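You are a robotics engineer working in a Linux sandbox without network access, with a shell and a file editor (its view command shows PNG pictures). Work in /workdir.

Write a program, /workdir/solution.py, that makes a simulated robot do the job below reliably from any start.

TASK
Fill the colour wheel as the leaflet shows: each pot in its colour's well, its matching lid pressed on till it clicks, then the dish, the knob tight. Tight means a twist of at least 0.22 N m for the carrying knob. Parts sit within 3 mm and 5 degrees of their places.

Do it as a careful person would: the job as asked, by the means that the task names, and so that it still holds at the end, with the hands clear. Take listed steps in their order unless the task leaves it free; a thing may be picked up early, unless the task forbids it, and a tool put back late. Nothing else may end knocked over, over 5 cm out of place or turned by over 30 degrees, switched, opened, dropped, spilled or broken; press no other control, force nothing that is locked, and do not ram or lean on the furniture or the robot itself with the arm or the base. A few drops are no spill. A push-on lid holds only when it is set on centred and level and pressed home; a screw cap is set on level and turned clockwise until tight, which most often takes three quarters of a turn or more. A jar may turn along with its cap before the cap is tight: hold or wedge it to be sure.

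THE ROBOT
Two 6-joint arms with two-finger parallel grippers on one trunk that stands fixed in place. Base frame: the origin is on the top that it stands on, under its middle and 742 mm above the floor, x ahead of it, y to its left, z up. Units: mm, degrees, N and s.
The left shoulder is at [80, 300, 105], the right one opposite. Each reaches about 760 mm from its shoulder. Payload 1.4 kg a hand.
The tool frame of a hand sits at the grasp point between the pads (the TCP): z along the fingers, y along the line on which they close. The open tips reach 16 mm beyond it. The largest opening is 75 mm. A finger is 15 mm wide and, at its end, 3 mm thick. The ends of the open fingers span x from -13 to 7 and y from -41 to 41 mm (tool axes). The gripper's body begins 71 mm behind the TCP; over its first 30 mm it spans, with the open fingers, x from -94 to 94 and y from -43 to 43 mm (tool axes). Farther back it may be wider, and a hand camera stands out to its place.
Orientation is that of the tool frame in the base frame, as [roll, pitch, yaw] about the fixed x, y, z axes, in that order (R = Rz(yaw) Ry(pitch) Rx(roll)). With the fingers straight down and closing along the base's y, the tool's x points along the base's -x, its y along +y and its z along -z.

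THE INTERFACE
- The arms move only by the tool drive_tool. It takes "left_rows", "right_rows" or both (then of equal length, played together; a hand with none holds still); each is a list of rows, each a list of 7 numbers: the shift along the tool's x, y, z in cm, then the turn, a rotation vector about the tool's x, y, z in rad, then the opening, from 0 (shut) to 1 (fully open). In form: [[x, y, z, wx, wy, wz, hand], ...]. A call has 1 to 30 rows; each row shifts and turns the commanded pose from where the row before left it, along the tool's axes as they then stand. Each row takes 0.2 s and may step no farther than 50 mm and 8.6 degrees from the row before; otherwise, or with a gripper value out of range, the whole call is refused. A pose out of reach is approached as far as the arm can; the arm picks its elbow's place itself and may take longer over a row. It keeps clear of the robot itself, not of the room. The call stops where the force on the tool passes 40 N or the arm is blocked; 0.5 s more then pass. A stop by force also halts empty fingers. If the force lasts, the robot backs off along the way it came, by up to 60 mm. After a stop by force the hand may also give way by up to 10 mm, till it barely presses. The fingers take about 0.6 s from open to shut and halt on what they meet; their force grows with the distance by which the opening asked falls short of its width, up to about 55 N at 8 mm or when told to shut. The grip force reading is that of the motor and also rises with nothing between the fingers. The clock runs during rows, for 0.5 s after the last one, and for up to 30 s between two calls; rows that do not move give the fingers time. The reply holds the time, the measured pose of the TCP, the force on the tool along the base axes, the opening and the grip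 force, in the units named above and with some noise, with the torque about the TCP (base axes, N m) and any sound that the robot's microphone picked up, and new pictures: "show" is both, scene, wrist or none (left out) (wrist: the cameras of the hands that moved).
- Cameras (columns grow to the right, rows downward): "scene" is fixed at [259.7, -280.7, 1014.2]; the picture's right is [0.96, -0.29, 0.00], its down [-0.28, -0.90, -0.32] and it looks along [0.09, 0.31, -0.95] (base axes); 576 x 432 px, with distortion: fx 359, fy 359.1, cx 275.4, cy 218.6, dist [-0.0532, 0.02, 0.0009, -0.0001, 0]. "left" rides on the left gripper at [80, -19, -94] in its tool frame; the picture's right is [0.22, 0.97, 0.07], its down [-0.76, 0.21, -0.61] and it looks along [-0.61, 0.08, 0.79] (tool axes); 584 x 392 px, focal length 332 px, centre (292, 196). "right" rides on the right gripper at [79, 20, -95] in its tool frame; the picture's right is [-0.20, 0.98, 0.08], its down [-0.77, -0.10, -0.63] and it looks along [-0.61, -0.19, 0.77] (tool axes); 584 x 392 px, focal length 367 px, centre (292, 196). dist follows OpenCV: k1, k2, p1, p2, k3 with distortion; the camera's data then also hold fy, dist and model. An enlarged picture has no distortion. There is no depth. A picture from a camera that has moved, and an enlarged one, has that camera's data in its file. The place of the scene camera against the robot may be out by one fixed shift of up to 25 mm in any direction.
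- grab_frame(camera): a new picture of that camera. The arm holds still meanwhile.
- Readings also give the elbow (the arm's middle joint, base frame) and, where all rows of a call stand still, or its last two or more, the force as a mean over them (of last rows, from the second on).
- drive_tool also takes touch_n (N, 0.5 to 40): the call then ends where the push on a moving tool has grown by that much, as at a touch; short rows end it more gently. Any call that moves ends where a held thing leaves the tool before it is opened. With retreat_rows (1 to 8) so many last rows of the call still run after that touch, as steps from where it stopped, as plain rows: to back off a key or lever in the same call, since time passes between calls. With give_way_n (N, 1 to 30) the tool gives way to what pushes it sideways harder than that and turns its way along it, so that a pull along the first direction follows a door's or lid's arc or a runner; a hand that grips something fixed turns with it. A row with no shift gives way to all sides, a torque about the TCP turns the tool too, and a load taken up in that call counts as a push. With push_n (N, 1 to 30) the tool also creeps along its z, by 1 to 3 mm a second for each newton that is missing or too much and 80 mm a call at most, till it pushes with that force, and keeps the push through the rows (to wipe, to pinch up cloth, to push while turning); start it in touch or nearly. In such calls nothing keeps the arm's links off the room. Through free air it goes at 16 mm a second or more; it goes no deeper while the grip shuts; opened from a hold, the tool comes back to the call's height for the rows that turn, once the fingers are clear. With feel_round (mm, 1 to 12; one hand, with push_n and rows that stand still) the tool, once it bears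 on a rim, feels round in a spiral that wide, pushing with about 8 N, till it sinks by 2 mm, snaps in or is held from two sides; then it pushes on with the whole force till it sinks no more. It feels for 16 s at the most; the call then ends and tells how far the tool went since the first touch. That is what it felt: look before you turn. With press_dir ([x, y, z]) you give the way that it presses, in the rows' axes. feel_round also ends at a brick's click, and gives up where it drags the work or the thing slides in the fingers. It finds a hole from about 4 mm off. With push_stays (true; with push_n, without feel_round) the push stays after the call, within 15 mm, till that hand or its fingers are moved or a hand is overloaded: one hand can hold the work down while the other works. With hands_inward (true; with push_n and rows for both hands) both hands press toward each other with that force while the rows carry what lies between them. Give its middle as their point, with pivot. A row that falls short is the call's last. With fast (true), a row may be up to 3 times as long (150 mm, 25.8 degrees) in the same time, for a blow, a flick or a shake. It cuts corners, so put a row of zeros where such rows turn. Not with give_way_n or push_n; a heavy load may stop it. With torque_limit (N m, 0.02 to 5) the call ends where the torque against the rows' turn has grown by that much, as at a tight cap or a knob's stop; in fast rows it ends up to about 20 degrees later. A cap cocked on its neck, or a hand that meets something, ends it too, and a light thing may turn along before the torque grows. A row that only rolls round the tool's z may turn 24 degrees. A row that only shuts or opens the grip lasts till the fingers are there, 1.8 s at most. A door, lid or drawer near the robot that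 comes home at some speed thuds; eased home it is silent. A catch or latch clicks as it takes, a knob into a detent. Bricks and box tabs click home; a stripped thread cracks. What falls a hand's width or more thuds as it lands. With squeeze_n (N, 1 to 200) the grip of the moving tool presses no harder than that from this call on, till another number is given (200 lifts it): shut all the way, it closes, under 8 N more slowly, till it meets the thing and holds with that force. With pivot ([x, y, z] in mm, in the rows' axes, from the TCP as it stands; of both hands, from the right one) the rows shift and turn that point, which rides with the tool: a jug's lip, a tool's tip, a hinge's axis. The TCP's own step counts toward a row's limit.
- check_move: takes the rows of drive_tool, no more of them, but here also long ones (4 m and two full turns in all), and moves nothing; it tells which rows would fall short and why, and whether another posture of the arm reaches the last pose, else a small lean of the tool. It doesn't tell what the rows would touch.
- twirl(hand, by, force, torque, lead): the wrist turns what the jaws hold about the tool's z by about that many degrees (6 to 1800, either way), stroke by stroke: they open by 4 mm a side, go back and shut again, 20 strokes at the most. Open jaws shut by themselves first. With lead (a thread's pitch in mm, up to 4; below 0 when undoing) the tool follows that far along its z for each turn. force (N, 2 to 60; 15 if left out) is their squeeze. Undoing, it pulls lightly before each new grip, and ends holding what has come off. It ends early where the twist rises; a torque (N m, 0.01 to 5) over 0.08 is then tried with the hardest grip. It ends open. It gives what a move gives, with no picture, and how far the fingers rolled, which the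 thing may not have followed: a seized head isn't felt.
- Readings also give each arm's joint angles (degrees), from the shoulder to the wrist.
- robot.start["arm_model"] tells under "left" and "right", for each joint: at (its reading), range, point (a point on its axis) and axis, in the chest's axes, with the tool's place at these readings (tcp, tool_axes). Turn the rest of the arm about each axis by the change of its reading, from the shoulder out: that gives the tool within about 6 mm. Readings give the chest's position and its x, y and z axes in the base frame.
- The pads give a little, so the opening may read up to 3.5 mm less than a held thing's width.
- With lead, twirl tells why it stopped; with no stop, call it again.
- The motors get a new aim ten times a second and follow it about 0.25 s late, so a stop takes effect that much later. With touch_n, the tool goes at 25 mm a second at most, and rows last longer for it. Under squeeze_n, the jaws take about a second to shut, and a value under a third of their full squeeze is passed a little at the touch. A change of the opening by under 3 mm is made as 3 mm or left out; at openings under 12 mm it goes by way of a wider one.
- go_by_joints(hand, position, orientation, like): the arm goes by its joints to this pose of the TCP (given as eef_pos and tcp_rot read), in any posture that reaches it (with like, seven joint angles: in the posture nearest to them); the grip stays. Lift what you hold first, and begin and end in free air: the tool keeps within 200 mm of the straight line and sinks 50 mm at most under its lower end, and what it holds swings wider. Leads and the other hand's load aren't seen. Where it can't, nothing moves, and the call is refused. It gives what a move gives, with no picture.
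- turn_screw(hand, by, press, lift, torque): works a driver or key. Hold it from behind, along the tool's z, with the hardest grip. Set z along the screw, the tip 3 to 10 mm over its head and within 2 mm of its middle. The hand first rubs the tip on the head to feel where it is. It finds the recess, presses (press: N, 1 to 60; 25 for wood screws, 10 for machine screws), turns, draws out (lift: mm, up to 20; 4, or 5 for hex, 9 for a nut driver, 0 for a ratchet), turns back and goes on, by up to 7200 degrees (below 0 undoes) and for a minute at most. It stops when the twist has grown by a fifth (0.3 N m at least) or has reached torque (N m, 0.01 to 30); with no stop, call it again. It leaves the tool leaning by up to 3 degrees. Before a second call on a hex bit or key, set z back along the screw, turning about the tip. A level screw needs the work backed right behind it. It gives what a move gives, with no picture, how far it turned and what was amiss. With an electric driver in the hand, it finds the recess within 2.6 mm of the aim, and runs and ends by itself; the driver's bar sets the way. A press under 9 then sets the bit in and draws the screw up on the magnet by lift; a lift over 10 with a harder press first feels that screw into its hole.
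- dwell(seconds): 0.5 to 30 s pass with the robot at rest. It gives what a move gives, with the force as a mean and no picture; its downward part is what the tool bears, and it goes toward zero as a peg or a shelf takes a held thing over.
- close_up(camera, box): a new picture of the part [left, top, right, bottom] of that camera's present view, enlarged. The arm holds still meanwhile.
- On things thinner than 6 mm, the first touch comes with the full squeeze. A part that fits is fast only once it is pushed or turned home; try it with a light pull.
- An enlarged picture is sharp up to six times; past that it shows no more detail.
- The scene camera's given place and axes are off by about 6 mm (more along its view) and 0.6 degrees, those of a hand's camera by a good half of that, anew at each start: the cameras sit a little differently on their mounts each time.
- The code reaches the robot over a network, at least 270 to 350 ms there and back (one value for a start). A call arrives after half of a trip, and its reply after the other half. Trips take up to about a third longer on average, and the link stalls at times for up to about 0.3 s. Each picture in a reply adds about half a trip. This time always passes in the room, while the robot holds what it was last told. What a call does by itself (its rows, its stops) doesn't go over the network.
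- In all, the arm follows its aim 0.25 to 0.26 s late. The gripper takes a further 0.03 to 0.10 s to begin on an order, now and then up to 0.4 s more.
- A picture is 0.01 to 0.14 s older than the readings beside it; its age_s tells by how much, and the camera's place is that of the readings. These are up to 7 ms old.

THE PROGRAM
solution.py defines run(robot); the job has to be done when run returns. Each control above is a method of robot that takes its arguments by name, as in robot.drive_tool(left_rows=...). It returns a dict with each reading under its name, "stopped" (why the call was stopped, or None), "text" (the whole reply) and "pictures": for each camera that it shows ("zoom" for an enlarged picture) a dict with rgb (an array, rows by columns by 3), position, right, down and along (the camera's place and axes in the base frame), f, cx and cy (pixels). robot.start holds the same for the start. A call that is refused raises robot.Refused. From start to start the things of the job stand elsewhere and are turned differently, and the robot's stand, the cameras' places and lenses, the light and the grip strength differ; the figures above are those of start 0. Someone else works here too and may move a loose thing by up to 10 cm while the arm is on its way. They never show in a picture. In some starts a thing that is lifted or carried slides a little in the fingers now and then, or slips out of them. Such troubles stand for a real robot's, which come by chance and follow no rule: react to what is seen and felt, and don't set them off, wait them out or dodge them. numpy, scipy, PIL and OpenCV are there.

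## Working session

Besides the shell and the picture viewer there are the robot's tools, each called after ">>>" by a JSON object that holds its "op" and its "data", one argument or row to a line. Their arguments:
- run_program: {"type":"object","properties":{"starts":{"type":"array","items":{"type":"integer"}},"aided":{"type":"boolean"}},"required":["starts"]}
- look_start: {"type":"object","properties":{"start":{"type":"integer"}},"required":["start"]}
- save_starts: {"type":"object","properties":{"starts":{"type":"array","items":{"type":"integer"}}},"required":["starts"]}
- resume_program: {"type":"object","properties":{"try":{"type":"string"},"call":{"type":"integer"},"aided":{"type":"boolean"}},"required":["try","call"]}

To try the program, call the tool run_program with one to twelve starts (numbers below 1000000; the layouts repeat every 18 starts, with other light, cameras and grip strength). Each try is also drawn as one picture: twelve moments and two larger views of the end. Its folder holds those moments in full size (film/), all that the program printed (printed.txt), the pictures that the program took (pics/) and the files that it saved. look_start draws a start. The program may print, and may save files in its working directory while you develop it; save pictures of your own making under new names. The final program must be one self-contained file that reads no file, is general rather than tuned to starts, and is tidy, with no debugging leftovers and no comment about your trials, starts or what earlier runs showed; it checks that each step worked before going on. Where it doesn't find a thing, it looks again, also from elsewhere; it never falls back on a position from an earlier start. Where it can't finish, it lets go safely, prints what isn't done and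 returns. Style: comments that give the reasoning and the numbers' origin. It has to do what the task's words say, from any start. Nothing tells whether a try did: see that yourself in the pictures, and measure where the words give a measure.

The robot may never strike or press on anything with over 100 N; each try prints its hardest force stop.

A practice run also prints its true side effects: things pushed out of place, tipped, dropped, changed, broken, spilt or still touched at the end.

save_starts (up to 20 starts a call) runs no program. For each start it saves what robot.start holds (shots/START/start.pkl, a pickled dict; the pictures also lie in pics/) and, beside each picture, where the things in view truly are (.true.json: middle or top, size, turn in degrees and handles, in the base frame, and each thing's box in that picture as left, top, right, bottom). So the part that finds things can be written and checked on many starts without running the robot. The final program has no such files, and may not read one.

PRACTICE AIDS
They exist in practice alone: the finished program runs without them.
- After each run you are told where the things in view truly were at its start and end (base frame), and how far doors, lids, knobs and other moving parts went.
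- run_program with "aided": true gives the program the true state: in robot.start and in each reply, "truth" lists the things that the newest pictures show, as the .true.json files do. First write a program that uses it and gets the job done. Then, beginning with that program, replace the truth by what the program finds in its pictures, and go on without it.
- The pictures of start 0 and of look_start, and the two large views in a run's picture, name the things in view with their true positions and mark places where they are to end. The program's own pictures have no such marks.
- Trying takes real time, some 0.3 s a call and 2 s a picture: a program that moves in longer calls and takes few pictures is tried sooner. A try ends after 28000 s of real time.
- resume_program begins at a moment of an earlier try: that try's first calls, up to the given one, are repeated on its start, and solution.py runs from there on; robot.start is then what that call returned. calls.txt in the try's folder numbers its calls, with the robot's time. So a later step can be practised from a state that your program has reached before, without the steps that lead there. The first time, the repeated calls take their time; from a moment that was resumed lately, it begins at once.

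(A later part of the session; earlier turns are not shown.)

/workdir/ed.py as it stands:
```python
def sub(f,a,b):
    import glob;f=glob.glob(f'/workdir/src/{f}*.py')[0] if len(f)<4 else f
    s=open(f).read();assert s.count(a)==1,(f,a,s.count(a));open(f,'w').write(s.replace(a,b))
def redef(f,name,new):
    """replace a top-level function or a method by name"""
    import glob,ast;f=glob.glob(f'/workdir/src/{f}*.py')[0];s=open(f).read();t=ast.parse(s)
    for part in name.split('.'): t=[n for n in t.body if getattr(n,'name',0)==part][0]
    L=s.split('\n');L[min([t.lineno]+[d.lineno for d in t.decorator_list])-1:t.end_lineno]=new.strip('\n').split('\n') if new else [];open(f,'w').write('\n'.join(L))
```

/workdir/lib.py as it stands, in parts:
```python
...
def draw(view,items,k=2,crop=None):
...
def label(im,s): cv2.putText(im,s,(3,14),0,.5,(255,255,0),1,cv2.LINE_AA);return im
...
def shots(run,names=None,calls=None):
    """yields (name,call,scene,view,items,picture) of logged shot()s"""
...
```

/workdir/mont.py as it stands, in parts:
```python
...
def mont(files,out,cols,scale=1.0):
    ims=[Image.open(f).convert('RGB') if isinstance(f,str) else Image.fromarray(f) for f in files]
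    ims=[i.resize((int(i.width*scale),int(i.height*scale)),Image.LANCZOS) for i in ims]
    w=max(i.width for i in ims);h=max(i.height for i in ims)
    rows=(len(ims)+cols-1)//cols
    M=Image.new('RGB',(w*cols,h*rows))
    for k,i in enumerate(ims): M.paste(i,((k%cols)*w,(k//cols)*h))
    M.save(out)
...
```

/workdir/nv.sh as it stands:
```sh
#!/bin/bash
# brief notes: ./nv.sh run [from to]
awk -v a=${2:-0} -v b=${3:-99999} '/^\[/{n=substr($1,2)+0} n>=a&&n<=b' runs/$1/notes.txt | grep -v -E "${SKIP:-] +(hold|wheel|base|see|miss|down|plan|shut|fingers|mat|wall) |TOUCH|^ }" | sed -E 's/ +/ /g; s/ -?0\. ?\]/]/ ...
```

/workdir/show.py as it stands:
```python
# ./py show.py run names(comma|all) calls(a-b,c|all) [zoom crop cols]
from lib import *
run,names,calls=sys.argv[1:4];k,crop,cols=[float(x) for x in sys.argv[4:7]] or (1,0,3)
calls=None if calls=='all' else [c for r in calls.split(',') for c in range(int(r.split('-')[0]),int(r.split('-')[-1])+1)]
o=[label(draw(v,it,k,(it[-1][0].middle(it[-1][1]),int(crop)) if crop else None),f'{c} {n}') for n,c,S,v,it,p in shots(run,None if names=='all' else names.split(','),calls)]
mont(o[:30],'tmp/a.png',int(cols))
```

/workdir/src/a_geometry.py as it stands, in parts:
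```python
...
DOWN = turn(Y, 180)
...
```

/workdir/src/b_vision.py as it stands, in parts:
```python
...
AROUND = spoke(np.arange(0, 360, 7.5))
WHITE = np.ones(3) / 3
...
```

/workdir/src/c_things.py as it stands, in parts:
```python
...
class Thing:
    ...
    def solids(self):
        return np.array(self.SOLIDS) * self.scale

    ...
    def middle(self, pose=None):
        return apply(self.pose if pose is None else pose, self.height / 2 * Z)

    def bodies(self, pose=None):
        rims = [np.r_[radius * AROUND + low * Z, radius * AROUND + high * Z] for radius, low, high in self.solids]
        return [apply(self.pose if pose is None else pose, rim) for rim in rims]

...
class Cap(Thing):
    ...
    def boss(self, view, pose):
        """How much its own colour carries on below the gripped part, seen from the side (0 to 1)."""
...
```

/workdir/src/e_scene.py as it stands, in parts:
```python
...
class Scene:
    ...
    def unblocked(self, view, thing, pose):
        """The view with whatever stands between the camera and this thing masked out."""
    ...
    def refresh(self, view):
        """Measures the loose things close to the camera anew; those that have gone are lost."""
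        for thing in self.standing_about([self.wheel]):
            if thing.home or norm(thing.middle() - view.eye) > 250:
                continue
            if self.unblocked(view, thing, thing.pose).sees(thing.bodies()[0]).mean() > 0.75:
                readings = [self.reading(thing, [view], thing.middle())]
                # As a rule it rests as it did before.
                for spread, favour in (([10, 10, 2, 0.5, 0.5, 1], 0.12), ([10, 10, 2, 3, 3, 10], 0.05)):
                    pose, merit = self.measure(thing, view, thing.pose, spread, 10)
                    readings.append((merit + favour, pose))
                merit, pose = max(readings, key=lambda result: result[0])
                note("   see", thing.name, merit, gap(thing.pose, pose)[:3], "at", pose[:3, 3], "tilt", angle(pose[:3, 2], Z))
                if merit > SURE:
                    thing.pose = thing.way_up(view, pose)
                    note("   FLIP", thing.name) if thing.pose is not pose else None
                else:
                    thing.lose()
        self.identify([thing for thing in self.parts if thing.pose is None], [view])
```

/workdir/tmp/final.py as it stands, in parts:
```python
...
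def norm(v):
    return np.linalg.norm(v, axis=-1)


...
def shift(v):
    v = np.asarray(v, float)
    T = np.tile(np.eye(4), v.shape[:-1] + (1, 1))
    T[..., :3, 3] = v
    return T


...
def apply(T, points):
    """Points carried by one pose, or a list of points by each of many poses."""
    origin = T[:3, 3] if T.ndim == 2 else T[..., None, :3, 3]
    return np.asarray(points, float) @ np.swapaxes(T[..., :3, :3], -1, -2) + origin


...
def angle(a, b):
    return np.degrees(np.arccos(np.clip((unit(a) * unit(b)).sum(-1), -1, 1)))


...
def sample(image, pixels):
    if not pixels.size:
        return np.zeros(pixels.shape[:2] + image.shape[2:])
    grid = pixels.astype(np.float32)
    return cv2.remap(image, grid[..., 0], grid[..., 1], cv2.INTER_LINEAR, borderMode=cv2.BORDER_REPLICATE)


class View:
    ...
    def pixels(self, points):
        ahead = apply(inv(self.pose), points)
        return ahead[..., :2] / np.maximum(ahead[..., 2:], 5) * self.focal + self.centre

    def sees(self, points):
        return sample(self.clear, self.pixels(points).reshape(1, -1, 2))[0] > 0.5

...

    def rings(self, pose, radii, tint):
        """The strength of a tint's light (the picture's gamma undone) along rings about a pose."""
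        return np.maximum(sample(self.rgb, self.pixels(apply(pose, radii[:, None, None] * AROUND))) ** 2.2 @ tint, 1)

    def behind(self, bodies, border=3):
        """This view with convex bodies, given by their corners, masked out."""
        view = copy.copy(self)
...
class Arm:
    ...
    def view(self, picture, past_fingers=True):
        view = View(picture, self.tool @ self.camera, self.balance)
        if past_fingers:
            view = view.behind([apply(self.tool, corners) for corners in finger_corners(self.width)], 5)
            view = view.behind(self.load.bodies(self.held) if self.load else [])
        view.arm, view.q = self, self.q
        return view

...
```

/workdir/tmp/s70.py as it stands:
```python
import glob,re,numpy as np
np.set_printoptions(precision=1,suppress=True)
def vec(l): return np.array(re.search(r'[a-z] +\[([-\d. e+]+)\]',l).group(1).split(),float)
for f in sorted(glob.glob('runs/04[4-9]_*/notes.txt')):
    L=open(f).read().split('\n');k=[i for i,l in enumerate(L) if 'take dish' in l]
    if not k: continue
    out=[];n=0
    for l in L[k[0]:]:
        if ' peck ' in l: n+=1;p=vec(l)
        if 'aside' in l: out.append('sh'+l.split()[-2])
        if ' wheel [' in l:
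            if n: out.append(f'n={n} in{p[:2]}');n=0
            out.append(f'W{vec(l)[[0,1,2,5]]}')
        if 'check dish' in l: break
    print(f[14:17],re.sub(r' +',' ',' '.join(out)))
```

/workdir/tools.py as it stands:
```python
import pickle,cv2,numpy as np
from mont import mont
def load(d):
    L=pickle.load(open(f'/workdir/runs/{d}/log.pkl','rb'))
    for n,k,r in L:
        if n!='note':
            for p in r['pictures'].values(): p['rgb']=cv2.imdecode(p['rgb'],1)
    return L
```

>>> {"op": "run_program", "data": {
  "starts": [198,199,202,206,208,211]
}}

```text
start 198: the program ran to its end; ended at 1896 s after 747 calls; force stops 0; side effects: none; picture: runs/049_start198/film.png
truly, at the start (base frame, mm): red paint pot middle [316.0, 421.0, 28.0], turned 111.0 degrees; orange paint pot middle [560.0, -34.0, 28.0], turned 131.0 degrees; yellow paint pot middle [565.0, 414.0, 28.0], turned -124.0 degrees; green paint pot middle [234.0, 264.0, 23.0], turned -141.0 degrees; teal paint pot middle [381.0, 430.0, 28.0], turned 18.0 degrees; blue paint pot middle [400.0, 296.0, 28.0], turned 40.0 degrees; purple paint pot middle [206.0, 370.0, 22.0], turned -53.0 degrees; pink paint pot middle [285.0, 99.0, 28.0], turned -50.0 degrees; mixing dish middle [593.0, -210.0, 21.0], turned 144.0 degrees; red pot lid middle [414.0, -213.0, 16.0], turned 38.0 degrees; orange pot lid middle [444.0, -40.0, 16.0], turned 129.0 degrees; green pot lid middle [364.0, -244.0, 16.0], turned 16.0 degrees; teal pot lid middle [507.0, -45.0, 16.0], turned -4.0 degrees; blue pot lid middle [617.0, -39.0, 16.0], turned 156.0 degrees; purple pot lid middle [413.0, -116.0, 16.0], turned 138.0 degrees; pink pot lid middle [288.0, 7.0, 13.0], turned 178.0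 degrees
truly, at the end (base frame, mm): red paint pot middle [549.0, 126.0, 44.0], turned 60.0 degrees; orange paint pot middle [535.0, 65.0, 44.0], turned -175.0 degrees; yellow paint pot middle [484.0, 31.0, 44.0], turned -164.0 degrees; green paint pot middle [422.0, 44.0, 44.0], turned 135.0 degrees; teal paint pot middle [389.0, 96.0, 44.0], turned -41.0 degrees; blue paint pot middle [401.0, 158.0, 44.0], turned 109.0 degrees; purple paint pot middle [454.0, 193.0, 44.0], turned 128.0 degrees; pink paint pot middle [515.0, 178.0, 44.0], turned -20.0 degrees; mixing dish middle [593.0, -210.0, 21.0], turned 144.0 degrees; red pot lid middle [574.0, 261.0, 16.0], turned 149.0 degrees; orange pot lid middle [445.0, -42.0, 16.0], turned 129.0 degrees; yellow pot lid middle [330.0, -128.0, 16.0], turned 14.0 degrees; green pot lid middle [364.0, -244.0, 16.0], turned 16.0 degrees; teal pot lid middle [507.0, -45.0, 16.0], turned -4.0 degrees; blue pot lid middle [617.0, -39.0, 16.0], turned 156.0 degrees; purple pot lid middle [413.0, -116.0, 16.0], turned 138.0 degrees
Trying again, as the fingers missed the orange pot.
Trying again, as the orange pot is not where it was.
Trying again, as the green pot is not where it was.
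Trying again, as the blue pot slipped out.
Trying again, as the blue pot slipped out.
Trying again, as the purple pot is not where it was.
Trying again, as the red lid slipped out.
Trying again, as the red lid could not be made out.
Trying again, as a pose is out of reach.
Trying again, as a pose is out of reach.
Trying again, as a pose is out of reach.
Trying again, as the red lid did not go in.
Stopped, as the red lid could not be put in its place. Not done: red lid, orange lid, yellow lid, green lid, teal lid, blue lid, purple lid, pink lid, dish, knob.

start 199: the program ran to its end; ended at 2399 s after 857 calls; force stops 0; side effects: none; picture: runs/049_start199/film.png
truly, at the start (base frame, mm): red paint pot middle [589.0, 294.0, 25.0], turned 54.0 degrees; orange paint pot middle [366.0, 316.0, 25.0], turned 150.0 degrees; yellow paint pot middle [515.0, 188.0, 25.0], turned 130.0 degrees; green paint pot middle [576.0, -270.0, 25.0], turned 75.0 degrees; teal paint pot middle [400.0, 237.0, 25.0], turned 177.0 degrees; blue paint pot middle [402.0, 119.0, 25.0], turned 139.0 degrees; purple paint pot middle [586.0, 228.0, 25.0], turned -68.0 degrees; pink paint pot middle [622.0, 3.0, 25.0], turned -45.0 degrees; mixing dish middle [489.0, -364.0, 18.0], turned -143.0 degrees; red pot lid middle [397.0, -268.0, 13.0], turned 177.0 degrees; orange pot lid middle [193.0, -327.0, 8.0], turned 163.0 degrees; yellow pot lid middle [306.0, 22.0, 13.0], turned 124.0 degrees; green pot lid middle [374.0, -342.0, 13.0], turned -173.0 degrees; teal pot lid middle [255.0, -154.0, 13.0], turned 112.0 degrees; blue pot lid middle [464.0, -247.0, 13.0], turned 27.0 degrees; purple pot lid middle [217.0, -412.0, 13.0], turned 4.0 degrees
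truly, at the end (base frame, mm): red paint pot middle [538.0, -82.0, 41.0], turned -79.0 degrees; orange paint pot middle [501.0, -134.0, 41.0], turned 125.0 degrees; yellow paint pot middle [440.0, -146.0, 41.0], turned 90.0 degrees; green paint pot middle [387.0, -111.0, 41.0], turned 95.0 degrees; blue paint pot middle [411.0, 4.0, 41.0], turned -179.0 degrees; purple paint pot middle [474.0, 16.0, 41.0], turned -139.0 degrees; pink paint pot middle [526.0, -21.0, 41.0], turned -45.0 degrees; mixing dish middle [490.0, -363.0, 18.0], turned -143.0 degrees; red pot lid middle [538.0, -82.0, 60.0], turned -162.0 degrees; orange pot lid middle [501.0, -134.0, 60.0], turned 24.0 degrees; yellow pot lid middle [440.0, -146.0, 60.0], turned 63.0 degrees; green pot lid middle [387.0, -111.0, 60.0], turned -113.0 degrees; teal pot lid middle [376.0, -47.0, 60.0], turned 112.0 degrees; blue pot lid middle [411.0, 4.0, 60.0], turned 88.0 degrees; purple pot lid middle [341.0, 108.0, 13.0], turned -49.0 degrees; pink pot lid middle [377.0, -426.0, 13.0], turned 60.0 degrees
Trying again, as the blue pot slipped out.
Trying again, as the orange lid did not go in.
Trying again, as the purple lid slipped out.
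Trying again, as the purple lid is out of the hands' reach.
Trying again, as the purple lid is out of the hands' reach.
Trying again, as the purple lid is out of the hands' reach.
Trying again, as the purple lid is out of the hands' reach.
Trying again, as the purple lid is out of the hands' reach.
Trying again, as the purple lid is out of the hands' reach.
Trying again, as the purple lid is out of the hands' reach.
Trying again, as the purple lid is out of the hands' reach.
Trying again, as the purple lid did not go in.
Stopped, as the purple lid could not be put in its place. Not done: purple lid, pink lid, dish, knob.

start 202: the program ran to its end; ended at 2114 s after 780 calls; force stops 0; side effects: none; picture: runs/049_start202/film.png
truly, at the start (base frame, mm): red paint pot middle [401.0, 325.0, 21.0], turned 160.0 degrees; orange paint pot middle [279.0, 341.0, 21.0], turned -91.0 degrees; yellow paint pot middle [520.0, 40.0, 21.0], turned 82.0 degrees; green paint pot middle [158.0, 300.0, 15.0], turned -24.0 degrees; teal paint pot middle [313.0, 259.0, 21.0], turned -118.0 degrees; blue paint pot middle [525.0, 258.0, 21.0], turned 8.0 degrees; purple paint pot middle [233.0, 508.0, 11.0], turned -173.0 degrees; pink paint pot middle [386.0, 507.0, 9.0], turned 62.0 degrees; mixing dish middle [518.0, -128.0, 15.0], turned 111.0 degrees; red pot lid middle [207.0, 188.0, 9.0], turned -45.0 degrees; yellow pot lid middle [365.0, -60.0, 9.0], turned -162.0 degrees; green pot lid middle [367.0, -212.0, 9.0], turned -80.0 degrees; teal pot lid middle [228.0, 27.0, 9.0], turned 35.0 degrees; blue pot lid middle [214.0, 128.0, 9.0], turned 149.0 degrees; purple pot lid middle [262.0, -123.0, 9.0], turned -80.0 degrees; pink pot lid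 middle [354.0, -122.0, 9.0], turned -69.0 degrees
truly, at the end (base frame, mm): orange paint pot middle [446.0, 62.0, 37.0], turned -109.0 degrees; yellow paint pot middle [393.0, 31.0, 37.0], turned 54.0 degrees; green paint pot middle [333.0, 49.0, 37.0], turned -101.0 degrees; teal paint pot middle [304.0, 101.0, 37.0], turned 160.0 degrees; blue paint pot middle [320.0, 160.0, 37.0], turned -32.0 degrees; pink paint pot middle [433.0, 173.0, 37.0], turned -59.0 degrees; mixing dish middle [383.0, 110.0, 82.0], turned -172.0 degrees; red pot lid middle [462.0, 120.0, 55.0], turned -63.0 degrees; orange pot lid middle [446.0, 62.0, 55.0], turned -150.0 degrees; yellow pot lid middle [393.0, 31.0, 55.0], turned -111.0 degrees; green pot lid middle [333.0, 49.0, 55.0], turned -41.0 degrees; teal pot lid middle [304.0, 101.0, 55.0], turned 97.0 degrees; blue pot lid middle [320.0, 160.0, 55.0], turned 129.0 degrees; purple pot lid middle [374.0, 189.0, 55.0], turned -40.0 degrees; pink pot lid middle [433.0, 173.0, 55.0], turned -71.0 degrees; carrying knob middle [383.0, 110.0, 107.0], turned -80.0 degrees
Trying again, as the red pot slipped out.
Trying again, as the teal pot slipped out.
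Trying again, as the red lid slipped out.
Trying again, as the pink lid slipped out.
Trying again, as the dish slipped out.
Trying again, as the knob slipped out.
The colour wheel is filled and its knob is tight.

start 206: the program ran to its end; ended at 2722 s after 1154 calls; force stops 0; side effects: none; picture: runs/049_start206/film.png
truly, at the start (base frame, mm): red paint pot middle [425.0, 295.0, 29.0], turned -21.0 degrees; orange paint pot middle [424.0, 191.0, 29.0], turned -132.0 degrees; yellow paint pot middle [374.0, 275.0, 29.0], turned 125.0 degrees; green paint pot middle [314.0, -100.0, 29.0], turned 18.0 degrees; teal paint pot middle [553.0, 192.0, 29.0], turned -17.0 degrees; purple paint pot middle [673.0, 192.0, 29.0], turned 38.0 degrees; pink paint pot middle [347.0, 171.0, 29.0], turned -27.0 degrees; mixing dish middle [490.0, -367.0, 22.0], turned -29.0 degrees; red pot lid middle [444.0, -252.0, 17.0], turned -140.0 degrees; orange pot lid middle [313.0, -407.0, 17.0], turned -24.0 degrees; yellow pot lid middle [313.0, -244.0, 17.0], turned -36.0 degrees; green pot lid middle [616.0, -213.0, 17.0], turned 24.0 degrees; teal pot lid middle [327.0, -152.0, 17.0], turned -123.0 degrees; blue pot lid middle [387.0, -247.0, 17.0], turned 161.0 degrees; purple pot lid middle [395.0, -165.0, 17.0], turned -101.0 degrees; pink pot lid middle [386.0, -333.0, 17.0], turned 47.0 degrees
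truly, at the end (base frame, mm): red paint pot middle [584.0, -48.0, 45.0], turned -92.0 degrees; orange paint pot middle [566.0, -119.0, 57.0], turned -176.0 degrees; yellow paint pot middle [494.0, -124.0, 45.0], turned 132.0 degrees; green paint pot middle [438.0, -95.0, 45.0], turned -2.0 degrees; teal paint pot middle [419.0, -35.0, 45.0], turned -15.0 degrees; blue paint pot middle [448.0, 20.0, 45.0], turned 67.0 degrees; purple paint pot middle [508.0, 39.0, 45.0], turned 29.0 degrees; pink paint pot middle [564.0, 10.0, 45.0], turned -35.0 degrees; mixing dish middle [490.0, -367.0, 22.0], turned -29.0 degrees; red pot lid middle [584.0, -48.0, 63.0], turned -89.0 degrees; orange pot lid middle [377.0, 115.0, 17.0], turned 139.0 degrees; yellow pot lid middle [313.0, -243.0, 17.0], turned -36.0 degrees; green pot lid middle [617.0, -212.0, 17.0], turned 24.0 degrees; teal pot lid middle [328.0, -152.0, 17.0], turned -123.0 degrees; blue pot lid middle [388.0, -246.0, 17.0], turned 162.0 degrees; purple pot lid middle [395.0, -165.0, 17.0], turned -101.0 degrees
Trying again, as the yellow pot slipped out.
Trying again, as the orange lid slipped out.
Trying again, as the wheel is not where it was.
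Trying again, as the orange lid did not go in.
Trying again, as the orange lid did not go in.
Trying again, as the orange lid did not go in.
Trying again, as the orange lid did not go in.
Trying again, as the orange lid did not go in.
Stopped, as the orange lid could not be put in its place. Not done: orange lid, yellow lid, green lid, teal lid, blue lid, purple lid, pink lid, dish, knob.

start 208: the program ran to its end; ended at 1817 s after 675 calls; force stops 0; side effects: none; picture: runs/049_start208/film.png
truly, at the start (base frame, mm): red paint pot middle [331.0, 268.0, 22.0], turned -77.0 degrees; orange paint pot middle [310.0, 305.0, 22.0], turned -178.0 degrees; yellow paint pot middle [592.0, 368.0, 22.0], turned 160.0 degrees; green paint pot middle [636.0, -65.0, 22.0], turned -78.0 degrees; teal paint pot middle [604.0, 297.0, 22.0], turned 24.0 degrees; purple paint pot middle [368.0, 451.0, 22.0], turned 110.0 degrees; pink paint pot middle [539.0, 365.0, 22.0], turned -172.0 degrees; mixing dish middle [589.0, -218.0, 16.0], turned -138.0 degrees; green pot lid middle [314.0, -295.0, 7.0], turned 4.0 degrees; teal pot lid middle [388.0, -318.0, 11.0], turned -162.0 degrees; blue pot lid middle [325.0, 131.0, 11.0], turned 147.0 degrees; purple pot lid middle [325.0, 43.0, 11.0], turned 125.0 degrees; pink pot lid middle [447.0, -299.0, 11.0], turned 62.0 degrees; carrying knob middle [459.0, 387.0, 18.0], turned -76.0 degrees; wheel base middle [491.0, 71.0, 53.0], turned -87.0 degrees; colour wheel board middle [491.0, 71.0, -2.0], turned -87.0 degrees
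truly, at the end (base frame, mm): green paint pot middle [440.0, 13.0, 38.0], turned -69.0 degrees; teal paint pot middle [414.0, 66.0, 38.0], turned -16.0 degrees; blue paint pot middle [433.0, 124.0, 38.0], turned 22.0 degrees; purple paint pot middle [488.0, 149.0, 38.0], turned 0.0 degrees; pink paint pot middle [545.0, 129.0, 38.0], turned 177.0 degrees; mixing dish middle [492.0, 71.0, 82.0], turned -34.0 degrees; red pot lid middle [571.0, 74.0, 55.0], turned -132.0 degrees; green pot lid middle [440.0, 13.0, 55.0], turned 14.0 degrees; teal pot lid middle [414.0, 66.0, 55.0], turned -112.0 degrees; blue pot lid middle [433.0, 124.0, 55.0], turned 167.0 degrees; purple pot lid middle [488.0, 149.0, 55.0], turned 156.0 degrees; pink pot lid middle [545.0, 129.0, 55.0], turned 105.0 degrees; carrying knob middle [492.0, 71.0, 107.0], turned -73.0 degrees
Trying again, as the pink lid slipped out.
Trying again, as the dish slipped out.
Trying again, as the knob slipped out.
The colour wheel is filled and its knob is tight.

start 211: the program ran to its end; ended at 1981 s after 752 calls; force stops 0; side effects: none; picture: runs/049_start211/film.png
truly, at the start (base frame, mm): red paint pot middle [451.0, 278.0, 23.0], turned -74.0 degrees; orange paint pot middle [670.0, 132.0, 23.0], turned -10.0 degrees; yellow paint pot middle [661.0, 20.0, 23.0], turned 56.0 degrees; green paint pot middle [564.0, 316.0, 23.0], turned -15.0 degrees; teal paint pot middle [420.0, 321.0, 23.0], turned 123.0 degrees; blue paint pot middle [329.0, -18.0, 23.0], turned 78.0 degrees; purple paint pot middle [644.0, 239.0, 23.0], turned -62.0 degrees; pink paint pot middle [329.0, 124.0, 11.0], turned 153.0 degrees; mixing dish middle [511.0, -316.0, 16.0], turned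 52.0 degrees; red pot lid middle [307.0, -236.0, 10.0], turned 55.0 degrees; orange pot lid middle [411.0, 172.0, 10.0], turned 46.0 degrees; yellow pot lid middle [323.0, -422.0, 6.0], turned 74.0 degrees; green pot lid middle [329.0, 46.0, 7.0], turned -61.0 degrees; teal pot lid middle [279.0, -398.0, 10.0], turned 29.0 degrees; blue pot lid middle [365.0, -378.0, 10.0], turned 176.0 degrees; purple pot lid middle [408.0, -242.0, 10.0], turned 163.0 degrees
truly, at the end (base frame, mm): red paint pot middle [579.0, -74.0, 39.0], turned -75.0 degrees; orange paint pot middle [544.0, -126.0, 39.0], turned -79.0 degrees; yellow paint pot middle [482.0, -138.0, 39.0], turned 68.0 degrees; green paint pot middle [430.0, -103.0, 39.0], turned -114.0 degrees; teal paint pot middle [417.0, -40.0, 39.0], turned 83.0 degrees; blue paint pot middle [454.0, 12.0, 39.0], turned 69.0 degrees; purple paint pot middle [516.0, 23.0, 39.0], turned -74.0 degrees; pink paint pot middle [567.0, -12.0, 39.0], turned 143.0 degrees; mixing dish middle [498.0, -57.0, 85.0], turned 72.0 degrees; red pot lid middle [579.0, -74.0, 57.0], turned 34.0 degrees; orange pot lid middle [544.0, -126.0, 57.0], turned 25.0 degrees; yellow pot lid middle [482.0, -138.0, 57.0], turned 154.0 degrees; green pot lid middle [430.0, -103.0, 57.0], turned -170.0 degrees; teal pot lid middle [417.0, -40.0, 57.0], turned 9.0 degrees; blue pot lid middle [454.0, 12.0, 57.0], turned -123.0 degrees; purple pot lid middle [516.0, 23.0, 57.0], turned -172.0 degrees
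Trying again, as the blue lid slipped out.
Trying again, as the purple lid slipped out.
Trying again, as the knob slipped out.
The colour wheel is filled and its knob is tight.
```

```bash
cd /workdir; ./py tmp/s70.py | tail -3; for s in 198 199 206; do echo "== $s"; grep -E "DROP .* lid|TROUBLE|search .* lid|FLIP" runs/049_start$s/notes.txt | sed -E 's/np.float64//g; s/array//; s/ +/ /g; s/(\.[0-9]{2})[0-9]+/\1/g' | cut -c1-120 | tail -22; done
```

```text
202 W[-1.5 -0.3 1.4 0. ]
208 W[ 2.3 -2.2 0.3 -0.2] sh0.52 W[2.5 2.6 1.8 0.2] n=2 in[-2.9 1.9] W[-3.4 -0.6 0.5 1.3]
211 sh0.25 W[ 2. -2. 1. 1.4] n=2 in[-1.7 -2.5] W[-1. -1.4 -0.1 -0.1]
== 198
[90 293s] TROUBLE the fingers missed the orange pot
[96 312s] TROUBLE the orange pot is not where it was
[147 439s] TROUBLE the green pot is not where it was
[213 586s] TROUBLE the blue pot slipped out
[228 628s] TROUBLE the blue pot slipped out
[258 706s] TROUBLE the purple pot is not where it was
[349 921s] DROP red lid [ 13.7 -68.4 89.5]
[351 924s] TROUBLE the red lid slipped out
[358 939s] search red lid 3 ((0.60), ([ -49.2, -127.7, 19. ]), (4.76))
[361 950s] FLIP red lid
[364 974s] FLIP red lid
[367 987s] FLIP red lid
[370 1010s] FLIP red lid
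[370 1010s] TROUBLE the red lid could not be made out
[412 1106s] TROUBLE a pose is out of reach
[467 1229s] TROUBLE a pose is out of reach
[566 1443s] TROUBLE a pose is out of reach
[575 1466s] FLIP red lid
[739 1866s] TROUBLE the red lid did not go in
== 199
[634 1686s] FLIP purple lid
[634 1686s] TROUBLE the purple lid is out of the hands' reach
[642 1728s] search purple lid 3 ((0.75), ([-41.2, 130.6, 9.9]), (21.33))
[644 1737s] FLIP purple lid
[644 1737s] TROUBLE the purple lid is out of the hands' reach
[652 1778s] search purple lid 3 ((0.72), ([-38. , 129.4, 3.2]), (0.12))
[654 1786s] FLIP purple lid
[654 1786s] TROUBLE the purple lid is out of the hands' reach
[662 1827s] search purple lid 3 ((0.73), ([-35.5, 128.2, 1.9]), (0.12))
[664 1837s] FLIP purple lid
[664 1837s] TROUBLE the purple lid is out of the hands' reach
[672 1876s] search purple lid 3 ((0.72), ([-39.6, 130.2, 9.2]), (23.16))
[674 1888s] FLIP purple lid
[674 1888s] TROUBLE the purple lid is out of the hands' reach
[682 1931s] search purple lid 3 ((0.65), ([-40.1, 130.8, 11.3]), (22.46))
[684 1941s] FLIP purple lid
[684 1941s] TROUBLE the purple lid is out of the hands' reach
[692 1985s] search purple lid 3 ((0.82), ([-37. , 129.9, 1.5]), (0.03))
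[694 1993s] FLIP purple lid
[694 1993s] TROUBLE the purple lid is out of the hands' reach
[701 2024s] search purple lid 3 ((0.63), ([-39.7, 129.8, 9. ]), (24.61))
[849 2366s] TROUBLE the purple lid did not go in
== 206
[139 423s] TROUBLE the yellow pot slipped out
[296 780s] DROP orange lid [ 2.2 -185.7 62.2]
[298 784s] TROUBLE the orange lid slipped out
[307 815s] search orange lid 3 ((0.72), ([ -68.9, -230.5, 7.2]), (14.28))
[440 1122s] TROUBLE the wheel is not where it was
[597 1471s] TROUBLE the orange lid did not go in
[725 1754s] TROUBLE the orange lid did not go in
[881 2100s] TROUBLE the orange lid did not go in
[997 2361s] TROUBLE the orange lid did not go in
[1145 2688s] TROUBLE the orange lid did not go in
```

```bash
cd /workdir && cat lib.py; SKIP='] +(see|fingers|mat|wall|wheel|hold|base|poised|peck|levelled) ' ./nv.sh 049_start198 349 600 | head -60; ./py show.py 049_start198 hover,hold 361,364,367,370-385,575-590 3 45 6
```

```text
import sys,glob,pickle,os,time;sys.path[:0]=['/workdir']
from tools import *
for _f in sorted(glob.glob('/workdir/src/[a-z]_*.py')): exec(compile(open(_f).read(),_f,'exec'))
np.set_printoptions(precision=2,suppress=True,linewidth=190)
def note(*a): print(*[round(float(x),2) if isinstance(x,(float,np.floating)) else x for x in a])
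def keep(*a): pass
def runof(s): return [d.split('/')[-1] for d in sorted(glob.glob(f'/workdir/runs/0[01][901]_start{s}'))][0]
def campose(p):
    U,_,V=np.linalg.svd(np.c_[p['right'],p['down'],p['along']]);T=shift(p['position']);T[:3,:3]=U@V;return T
def draw(view,items,k=2,crop=None):
    im=cv2.resize(np.clip(view.rgb*(.75+.25*view.clear[...,None]),0,255).astype('u1'),None,fx=k,fy=k,interpolation=cv2.INTER_CUBIC)
    for it in items:
        if isinstance(it,tuple):
            t,T=it;at,px,n,ok=view.find(t.outline(apply(inv(T),view.eye)),T,.8);P=apply(T,at);ok=ok&(norm(view.pixels(P)-px)<1)
        else: P=it;ok=[2]*len(P)
        for u,o in zip(view.pixels(P),ok): cv2.circle(im,tuple(int(x) for x in np.round(((u+.5)*k-.5)*4)),5,[(255,0,0),(0,255,0),(0,255,255)][int(o)],-1,cv2.LINE_AA,2)
    if crop is not None:
        u=(view.pixels(crop[0])*k).astype(int);r=crop[1];im=np.pad(im,((r,r),(r,r),(0,0)));u=np.clip(u,0,[im.shape[1]-2*r,im.shape[0]-2*r]);im=im[u[1]:u[1]+2*r,u[0]:u[0]+2*r]
    return np.ascontiguousarray(im)
def label(im,s): cv2.putText(im,s,(3,14),0,.5,(255,255,0),1,cv2.LINE_AA);return im
def tell(r): pass
def shot(*a): pass
def snapshot(*a): pass
class _R: pass
def restore(L,st):
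    rb=_R();rb.start=L[0][2];S=Scene([Arm(rb,h) for h in('left','right')]);S.__dict__.update(st['scene']);S.by={t.name:t for t in [S.wheel]+S.parts}
    for t,d in zip([S.wheel]+S.parts,st['things']): t.__dict__.update({k:v for k,v in copy.deepcopy(d).items() if k!='seat'})
    for a,d in zip(S.arms,st['arms']): a.__dict__.update(d);a.load=S.by.get(d['load'])
    return S
def shots(run,names=None,calls=None):
    """yields (name,call,scene,view,items,picture) of logged shot()s"""
    L=load(run);pics={r['call']:list(r['pictures'].items())[0] for n,k,r in L[1:] if n!='note' and r['pictures']}
    for n,k,r in L:
        if n=='note' and k=='shot':
            name,call,pose,clear,items,st=r
            if (names and name not in names) or (calls and call not in calls): continue
            S=restore(L,st);side,p=pics[max(c for c in pics if c<=call)];a=S.arms[side=='right'];v=View(p,pose,a.balance);v.arm=a;v.clear=np.unpackbits(clear)[:v.clear.size].reshape(v.clear.shape).astype('f4')
            yield name,call,S,v,[(S.by[t],T) for t,T in items],p
def survey_views(run,which='survey'):
    L=load(run);name,call,st=[r for n,k,r in L if n=='note' and k=='state' and r[0]==which][0];S=restore(L,st);V=[]
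    for n,k,r in L[1:]:
        if n!='note' and r['pictures'] and r['call']<=call:
            side,p=list(r['pictures'].items())[0];a=S.arms[side=='right'];a.read(r);V.append(a.view(p))
    for a in S.arms: a.q=PARKED
    return S,V
def planimg(S,V,h=0,step=1.5):
    P=plan_grid(np.arange(-330,330,step),np.arange(-520,520,step),h);tot=0;c=1e-9
    for v in V:
        px=v.pixels(P);w=(sample(v.clear,px)*np.cos(np.radians(angle(v.eye-P,Z)))**14)[...,None];tot=tot+w*sample(v.rgb,px);c=c+w
    im=np.clip(tot/c,0,255).astype('u1');f=lambda p:(int((p[1]+520)/step),int((p[0]+330)/step))
    cv2.polylines(im,[np.array([f(p) for p in apply(S.mat,np.c_[S.mat_half*[[1,1],[1,-1],[-1,-1],[-1,1]],[0]*4])])],True,(0,255,255));cv2.line(im,*[f(p) for p in apply(S.mat,[[-300,S.wall,0],[300,S.wall,0]])],(255,0,0))
    im=np.ascontiguousarray(im[::-1,::-1])
    for t in S.standing_about():
        u=f(t.middle());u=(im.shape[1]-u[0],im.shape[0]-u[1]);cv2.putText(im,t.name[:3]+t.name[-3:][0]+' %.2f %d'%(getattr(t,'merit',0),angle(t.pose[:3,2],Z)),u,0,.35,(255,255,0),1,cv2.LINE_AA)
    return im
def at(run,call):
    L=load(run);return restore(L,[r[-1] for n,k,r in L if n=='note' and k in('shot','state') and r[1]<=call][-1])
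[349 921s] DROP red lid [ 13.7 -68.4 89.5]
[351 924s] TROUBLE the red lid slipped out
[358 939s] search red lid 3 (np.float64(0.6083333333333334), array([ -49.2, -127.7, 19. ]), np.float64(4.763419393370601))
[358 939s] plan red lid cost 9.61 direct 9.61 stops 1
[361 950s] FLIP red lid
[361 950s] plan red lid cost 36.43 direct inf stops 171
[364 974s] FLIP red lid
[364 974s] plan red lid cost 8.27 direct 8.27 stops 1
[367 987s] FLIP red lid
[367 987s] plan red lid cost 34.9 direct inf stops 171
[370 1010s] FLIP red lid
[370 1010s] plan red lid cost 8.76 direct 8.76 stops 1
[370 1010s] TROUBLE the red lid could not be made out
[370 1010s] plan red lid cost 11.9 direct 11.9 stops 11
[373 1025s] plan red lid cost 11.02 direct 11.02 stops 11
[373 1025s] take red lid left [-41. 33. 82. 37. -11. -45.] pitch 23.22 lean -12.0 tilt 2.17
[375 1030s] down [ 1. -0.1 2.4 0.2 0. -0.1]
[377 1033s] shut 42.1 43.08
[379 1036s] plan red lid held cost 4.61 direct 4.61 stops 1
[379 1036s] put red lid final [-23. 37. 68. 45. 6. -8.]
[412 1106s] TROUBLE a pose is out of reach
[413 1109s] plan red lid held cost 10.31 direct 10.31 stops 11
[413 1109s] put red lid final [-21. 45. 52. 62. -11. -66.]
[467 1229s] TROUBLE a pose is out of reach
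[468 1231s] plan red lid held cost 17.22 direct inf stops 11
[468 1231s] put red lid [ 39.5 325.5] [ 16. 25. 95. 42. 6. -15.]
[471 1243s] set down [ 0.4 -0.3 -1.6] [-0.6 -0.2 3.3]
[474 1247s] plan red lid cost 5.86 direct 5.86 stops 1
[476 1252s] plan red lid cost 6.74 direct 6.74 stops 1
[476 1252s] take red lid left [ 21. 10. 119. 13. -0. 4.] pitch 33.77 lean 0.0 tilt 0.29
[478 1256s] down [-0.2 -0.6 2.8 -0.2 0.1 0.2]
[480 1259s] shut 41.3 43.08
[482 1262s] plan red lid held cost 3.55 direct 3.55 stops 1
[482 1262s] put red lid final [-18. 33. 76. 35. -8. -7.]
[566 1443s] TROUBLE a pose is out of reach
[567 1445s] plan red lid held cost 12.82 direct inf stops 11
[567 1445s] put red lid [-140.5 165.5] [-12. -15. 138. 33. -1. 6.]
[570 1457s] set down [ 0.5 0.6 -1.1] [-0.6 -0.2 2.5]
[573 1461s] plan red lid cost 6.06 direct 6.06 stops 1
[575 1466s] FLIP red lid
[575 1466s] plan red lid cost 34.18 direct inf stops 171
[575 1466s] route left [-51. -20. 150. 40. 38. -96.] spare 9.4 6 7
[578 1489s] plan red lid cost 35.37 direct inf stops 171
[578 1489s] take red lid left [-51. -12. 157. 26. 38. -96.] pitch -39.71 lean 0.0 tilt 179.65
[580 1504s] down [ 0.3 1.4 4.7 1.1 -0.8]
[585 1512s] shut 41.4 43.08
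[587 1514s] plan red lid held cost 21.75 direct inf stops 171
[587 1514s] put red lid [-140.5 171.9 21.5] [ 13. -8. 137. 50. -47. -91.]
[590 1536s] set down [ 1.1 -1.3 -2.2] [-0.5 1.5 4.2]
[593 1541s] plan red lid cost 14.76 direct 14.76 stops 11
[595 1549s] plan red lid cost 13.78 direct 13.78 stops 11
[595 1549s] take red lid left [-36. 22. 111. 70. 19. -50.] pitch -30.86 lean -12.0 tilt 89.47
[597 1554s] down [ 1.3 1.2 0.2 0.1 -0.2 0.2]
```

View /workdir/tmp/a.png

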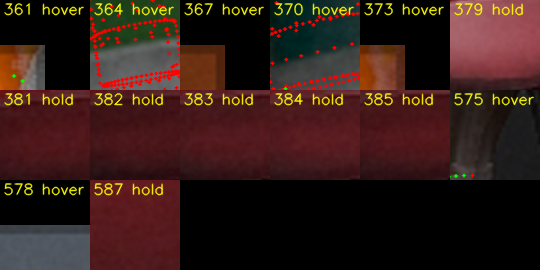

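```bash
cd /workdir && cat > tmp/s71.py <<'EOF'
# ./py tmp/s71.py "RUN:thing:calls" ...
from lib import *
o=[]
for arg in sys.argv[1:]:
    run,nm,calls=arg.split(':');calls=[c for r in calls.split(',') for c in range(int(r.split('-')[0]),int(r.split('-')[-1])+1)]
    for n,c,S,v,it,p in shots(run,['hover','hold'],calls):
        it=[i for i in it if i[0].name==nm]
        if not it: continue
        t,T=it[0];d=norm(t.middle(T)-v.eye);k=d/55
        im=draw(v,[],k,(t.middle(T),170));im=cv2.resize(np.clip(255*(im/255)**.7,0,255).astype('u1'),(230,230),interpolation=cv2.INTER_AREA)
        U=T if angle(-T[:3,2],v.eye-T[:3,3])<90 else T@shift(t.height*Z)@DOWN
        r=v.rings(U,t.scale*np.array([15.5,17,19,19.7,20.4]),t.tint)
        o.append(label(im,f'{c} {n} t{angle(T[:3,2],Z):.0f} a{angle(-U[:3,2],v.eye-U[:3,3]):.0f} h{np.median(r[:2].mean(0)/r[2:].max(0)):.2f}'))
mont(o[:30],'tmp/a.png',6)
EOF
./py tmp/s71.py "049_start198:red lid:361,364,367,370,373,379,476,482,575,578,595,600-615" "049_start199:purple lid:626-664,701-708" "049_start206:orange lid:307-316"
```

```text
(no output)
```

View /workdir/tmp/a.png

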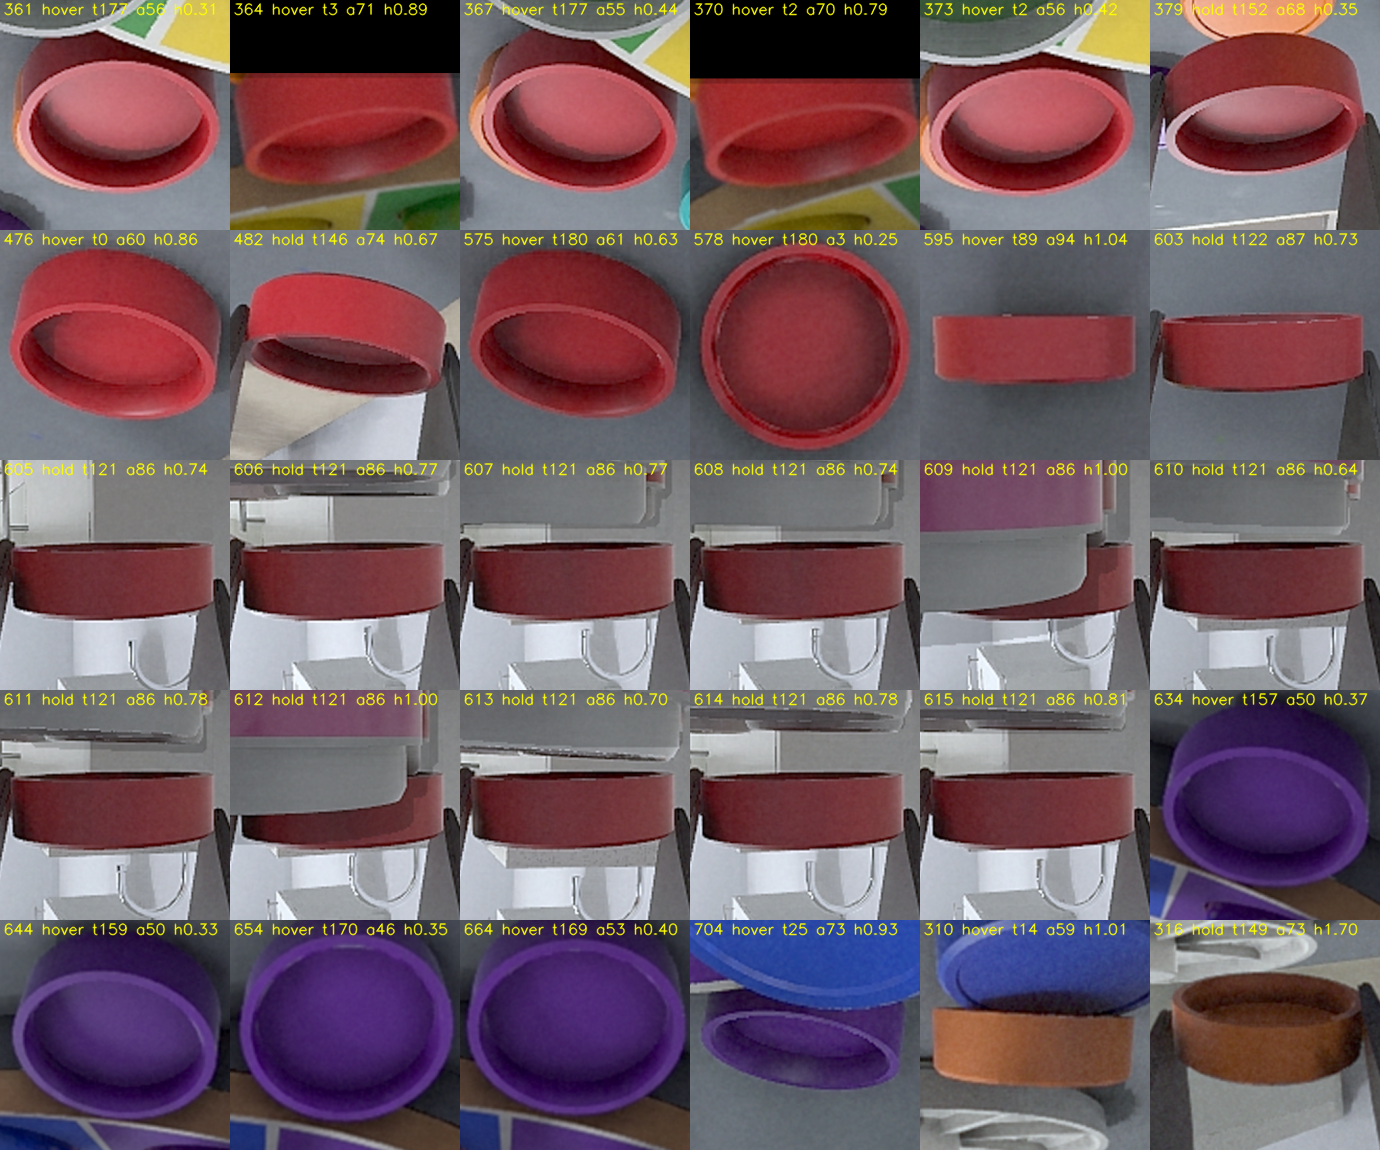

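```bash
cd /workdir && ls -d runs/046*; cat > tmp/s72.py <<'EOF'
from lib import *
R=np.arange(0,21.1,.75);D=[]
runs=[d.split('/')[-1] for d in sorted(glob.glob('runs/04[4-9]_*'))]
for run in runs:
    try:
      for n,c,S,v,it,p in shots(run,['hover','flipped']):
        for t,T in it:
            if not isinstance(t,Lid) or t.home or norm(t.middle(T)-v.eye)>250: continue
            if S.unblocked(v,t,T).sees(t.bodies(T)[0]).mean()<=.75: continue
            U=T if angle(-T[:3,2],v.eye-T[:3,3])<90 else T@shift(t.height*Z)@DOWN
            a=angle(-U[:3,2],v.eye-U[:3,3])
            if a>76: continue
            rgb=sample(v.rgb,v.pixels(apply(U,t.scale*R[:,None,None]*AROUND)))
            im=draw(v,[],1,(t.middle(T),int(30*v.focal/norm(t.middle(T)-v.eye))))
            D.append((run,c,t.name,a,rgb,t.tint,cv2.resize(im,(90,90))))
    except Exception as e: print(run,e)
pickle.dump(D,open('tmp/lids.pkl','wb'));print(len(D))
EOF
time ./py tmp/s72.py
```

```text
runs/046_start182
390
real	0m43.074s
user	0m36.546s
sys	0m1.737s
```

```bash
cd /workdir && cat > tmp/s73.py <<'EOF'
from lib import *
R=np.arange(0,21.1,.75);D=pickle.load(open('tmp/lids.pkl','rb'));F=[]
for run,c,n,a,rgb,tint,im in D:
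    s=np.maximum(rgb**2.2@tint,1);rim=s[25:28].max(0);q=s[[21,23]].mean(0)/rim
    dark=gaussian_filter1d(s,1,axis=1,mode='wrap')[8:24].min(0)
    F.append([np.median(q),np.percentile(q,25),np.median(dark/rim),np.median(dark)/np.median(rim),np.median(dark/s[8:28].max(0))])
F=np.array(F);k=np.argsort(F[:,2])
print(np.sort(F,0)[20:70:2].T)
mont([label(D[i][6].copy(),f'{F[i,2]:.2f} {D[i][3]:.0f}') for i in k[:78]],'tmp/a.png',13)
EOF
./py tmp/s73.py
```

```text
[[0.86 0.88 0.89 0.9  0.9  0.9  0.9  0.91 0.91 0.92 0.92 0.92 0.92 0.92 0.93 0.93 0.93 0.93 0.94 0.94 0.94 0.94 0.94 0.94 0.95]
 [0.71 0.72 0.74 0.75 0.75 0.77 0.78 0.79 0.79 0.8  0.8  0.8  0.8  0.81 0.81 0.81 0.82 0.82 0.82 0.82 0.82 0.82 0.83 0.83 0.84]
 [0.6  0.62 0.64 0.68 0.7  0.71 0.71 0.73 0.73 0.75 0.75 0.75 0.76 0.76 0.77 0.78 0.78 0.78 0.79 0.79 0.8  0.81 0.82 0.82 0.82]
 [0.46 0.58 0.6  0.66 0.69 0.7  0.71 0.71 0.72 0.73 0.73 0.73 0.73 0.74 0.74 0.75 0.75 0.76 0.76 0.77 0.77 0.77 0.77 0.78 0.78]
 [0.53 0.54 0.57 0.59 0.59 0.6  0.6  0.6  0.61 0.62 0.62 0.62 0.63 0.64 0.64 0.65 0.65 0.65 0.66 0.66 0.67 0.67 0.68 0.68 0.68]]
```

View /workdir/tmp/a.png

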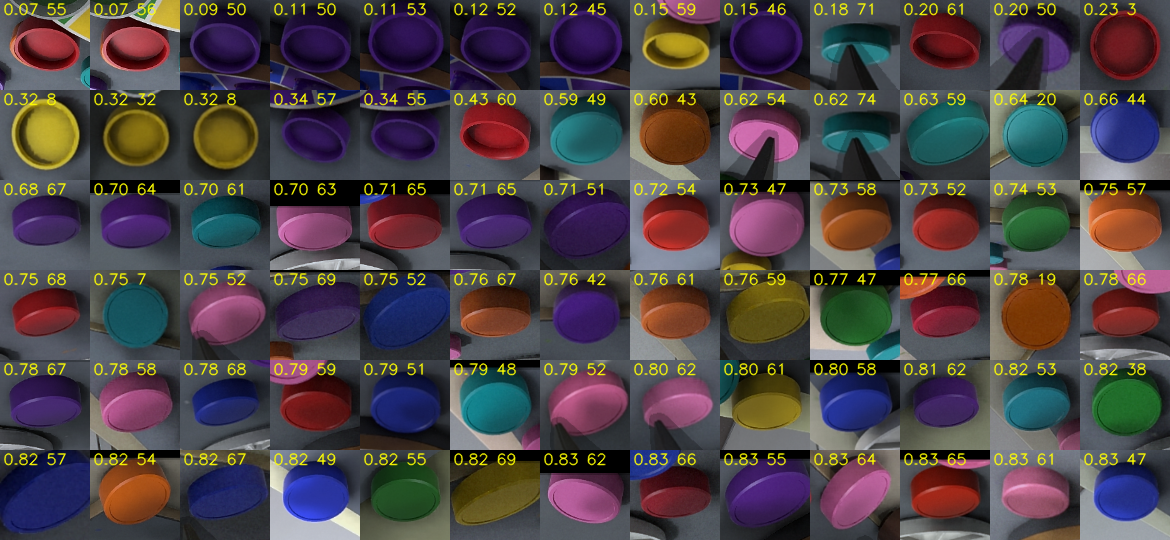

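```bash
cd /workdir && ./py - <<'EOF'
from ed import *
redef('b_','View.rings','''
    def rings(self, pose, radii, tint):
        """The strength of a tint's light (the picture's gamma undone) on rings about a pose, along the spokes in sight."""
        pixels = self.pixels(apply(pose, radii[:, None, None] * AROUND))
        return np.maximum(sample(self.rgb, pixels) ** 2.2 @ tint, 1)[:, sample(self.clear, pixels).min(0) > 0.5]
''')
redef('c_','Cap.hollow','''
    def shade(self, view, pose):
        """For the spokes in sight, how little light comes from where this pose has the hollow underside."""
        raise NotImplementedError
''')
redef('c_','Cap.way_up','''
    def twin(self, pose):
        return pose @ shift(self.solids[0, 1:].sum() * Z) @ DOWN

    def way_up(self, view, pose):
        """A hollow gives back under 0.45 of the light, a top over 0.6, as does a hollow from a low angle."""
        flipped = self.twin(pose)
        for under, over in ((pose, flipped), (flipped, pose)):
            slant = angle(-under[:3, 2], view.eye - under[:3, 3])
            if slant < 72:
                shades = self.shade(view, under)
                if len(shades) < 20:
                    return pose
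                return under if np.median(shades) < 0.5 else over if slant < 62 else pose
        return flipped if self.boss(view, flipped) > self.boss(view, pose) + 0.05 else pose
''')
redef('c_','Lid.hollow','''
    def shade(self, view, pose):
        rings = view.rings(pose, self.scale * np.arange(6, 20.5, 0.75), self.tint)
        rings = gaussian_filter1d(rings, 1, mode="wrap")
        return rings[:-4].min(0) / rings[-3:].max(0)
''')
redef('c_','Knob.hollow','''
    def shade(self, view, pose):
        """The bore is narrow and easily missed, so its darkest part counts for all."""
        rings = view.rings(pose @ shift(Z), np.array([1, 2.5, 4, 7, 8.5]), WHITE)
        return 2 * np.percentile(np.append(rings[:3], 1), 15) / rings[3:].mean(0)
''')
sub('e_','thing.pose = thing.way_up(view, pose)','thing.pose = thing.way_up(self.unblocked(view, thing, pose), pose)')
EOF
cat > tmp/s74.py <<'EOF'
from lib import *
o=[];N=0
for run in [d.split('/')[-1] for d in sorted(glob.glob('runs/04[4-9]_*'))]:
    for n,c,S,v,it,p in shots(run,['hover','flipped']):
        for t,T in it:
            if not isinstance(t,Cap) or t.home or norm(t.middle(T)-v.eye)>250: continue
            w=S.unblocked(v,t,T)
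            if w.sees(t.bodies(T)[0]).mean()<=.75: continue
            U=T if T[2,2]>0 else t.twin(T);N+=1
            a,b=t.way_up(w,U)[2,2]>0,t.way_up(w,t.twin(U))[2,2]>0
            if not a or (isinstance(t,Knob) and not b):
                o.append(label(cv2.resize(draw(v,[],1,(t.middle(T),int(30*v.focal/norm(t.middle(T)-v.eye)))),(100,100)),f'{a:d}{b:d} {angle(U[:3,2],Z):.0f} {angle(U[:3,2],v.eye-t.middle(U)):.0f}'))
print(N);mont(o,'tmp/a.png',12)
EOF
./py tmp/s74.py
```

```text
459
```

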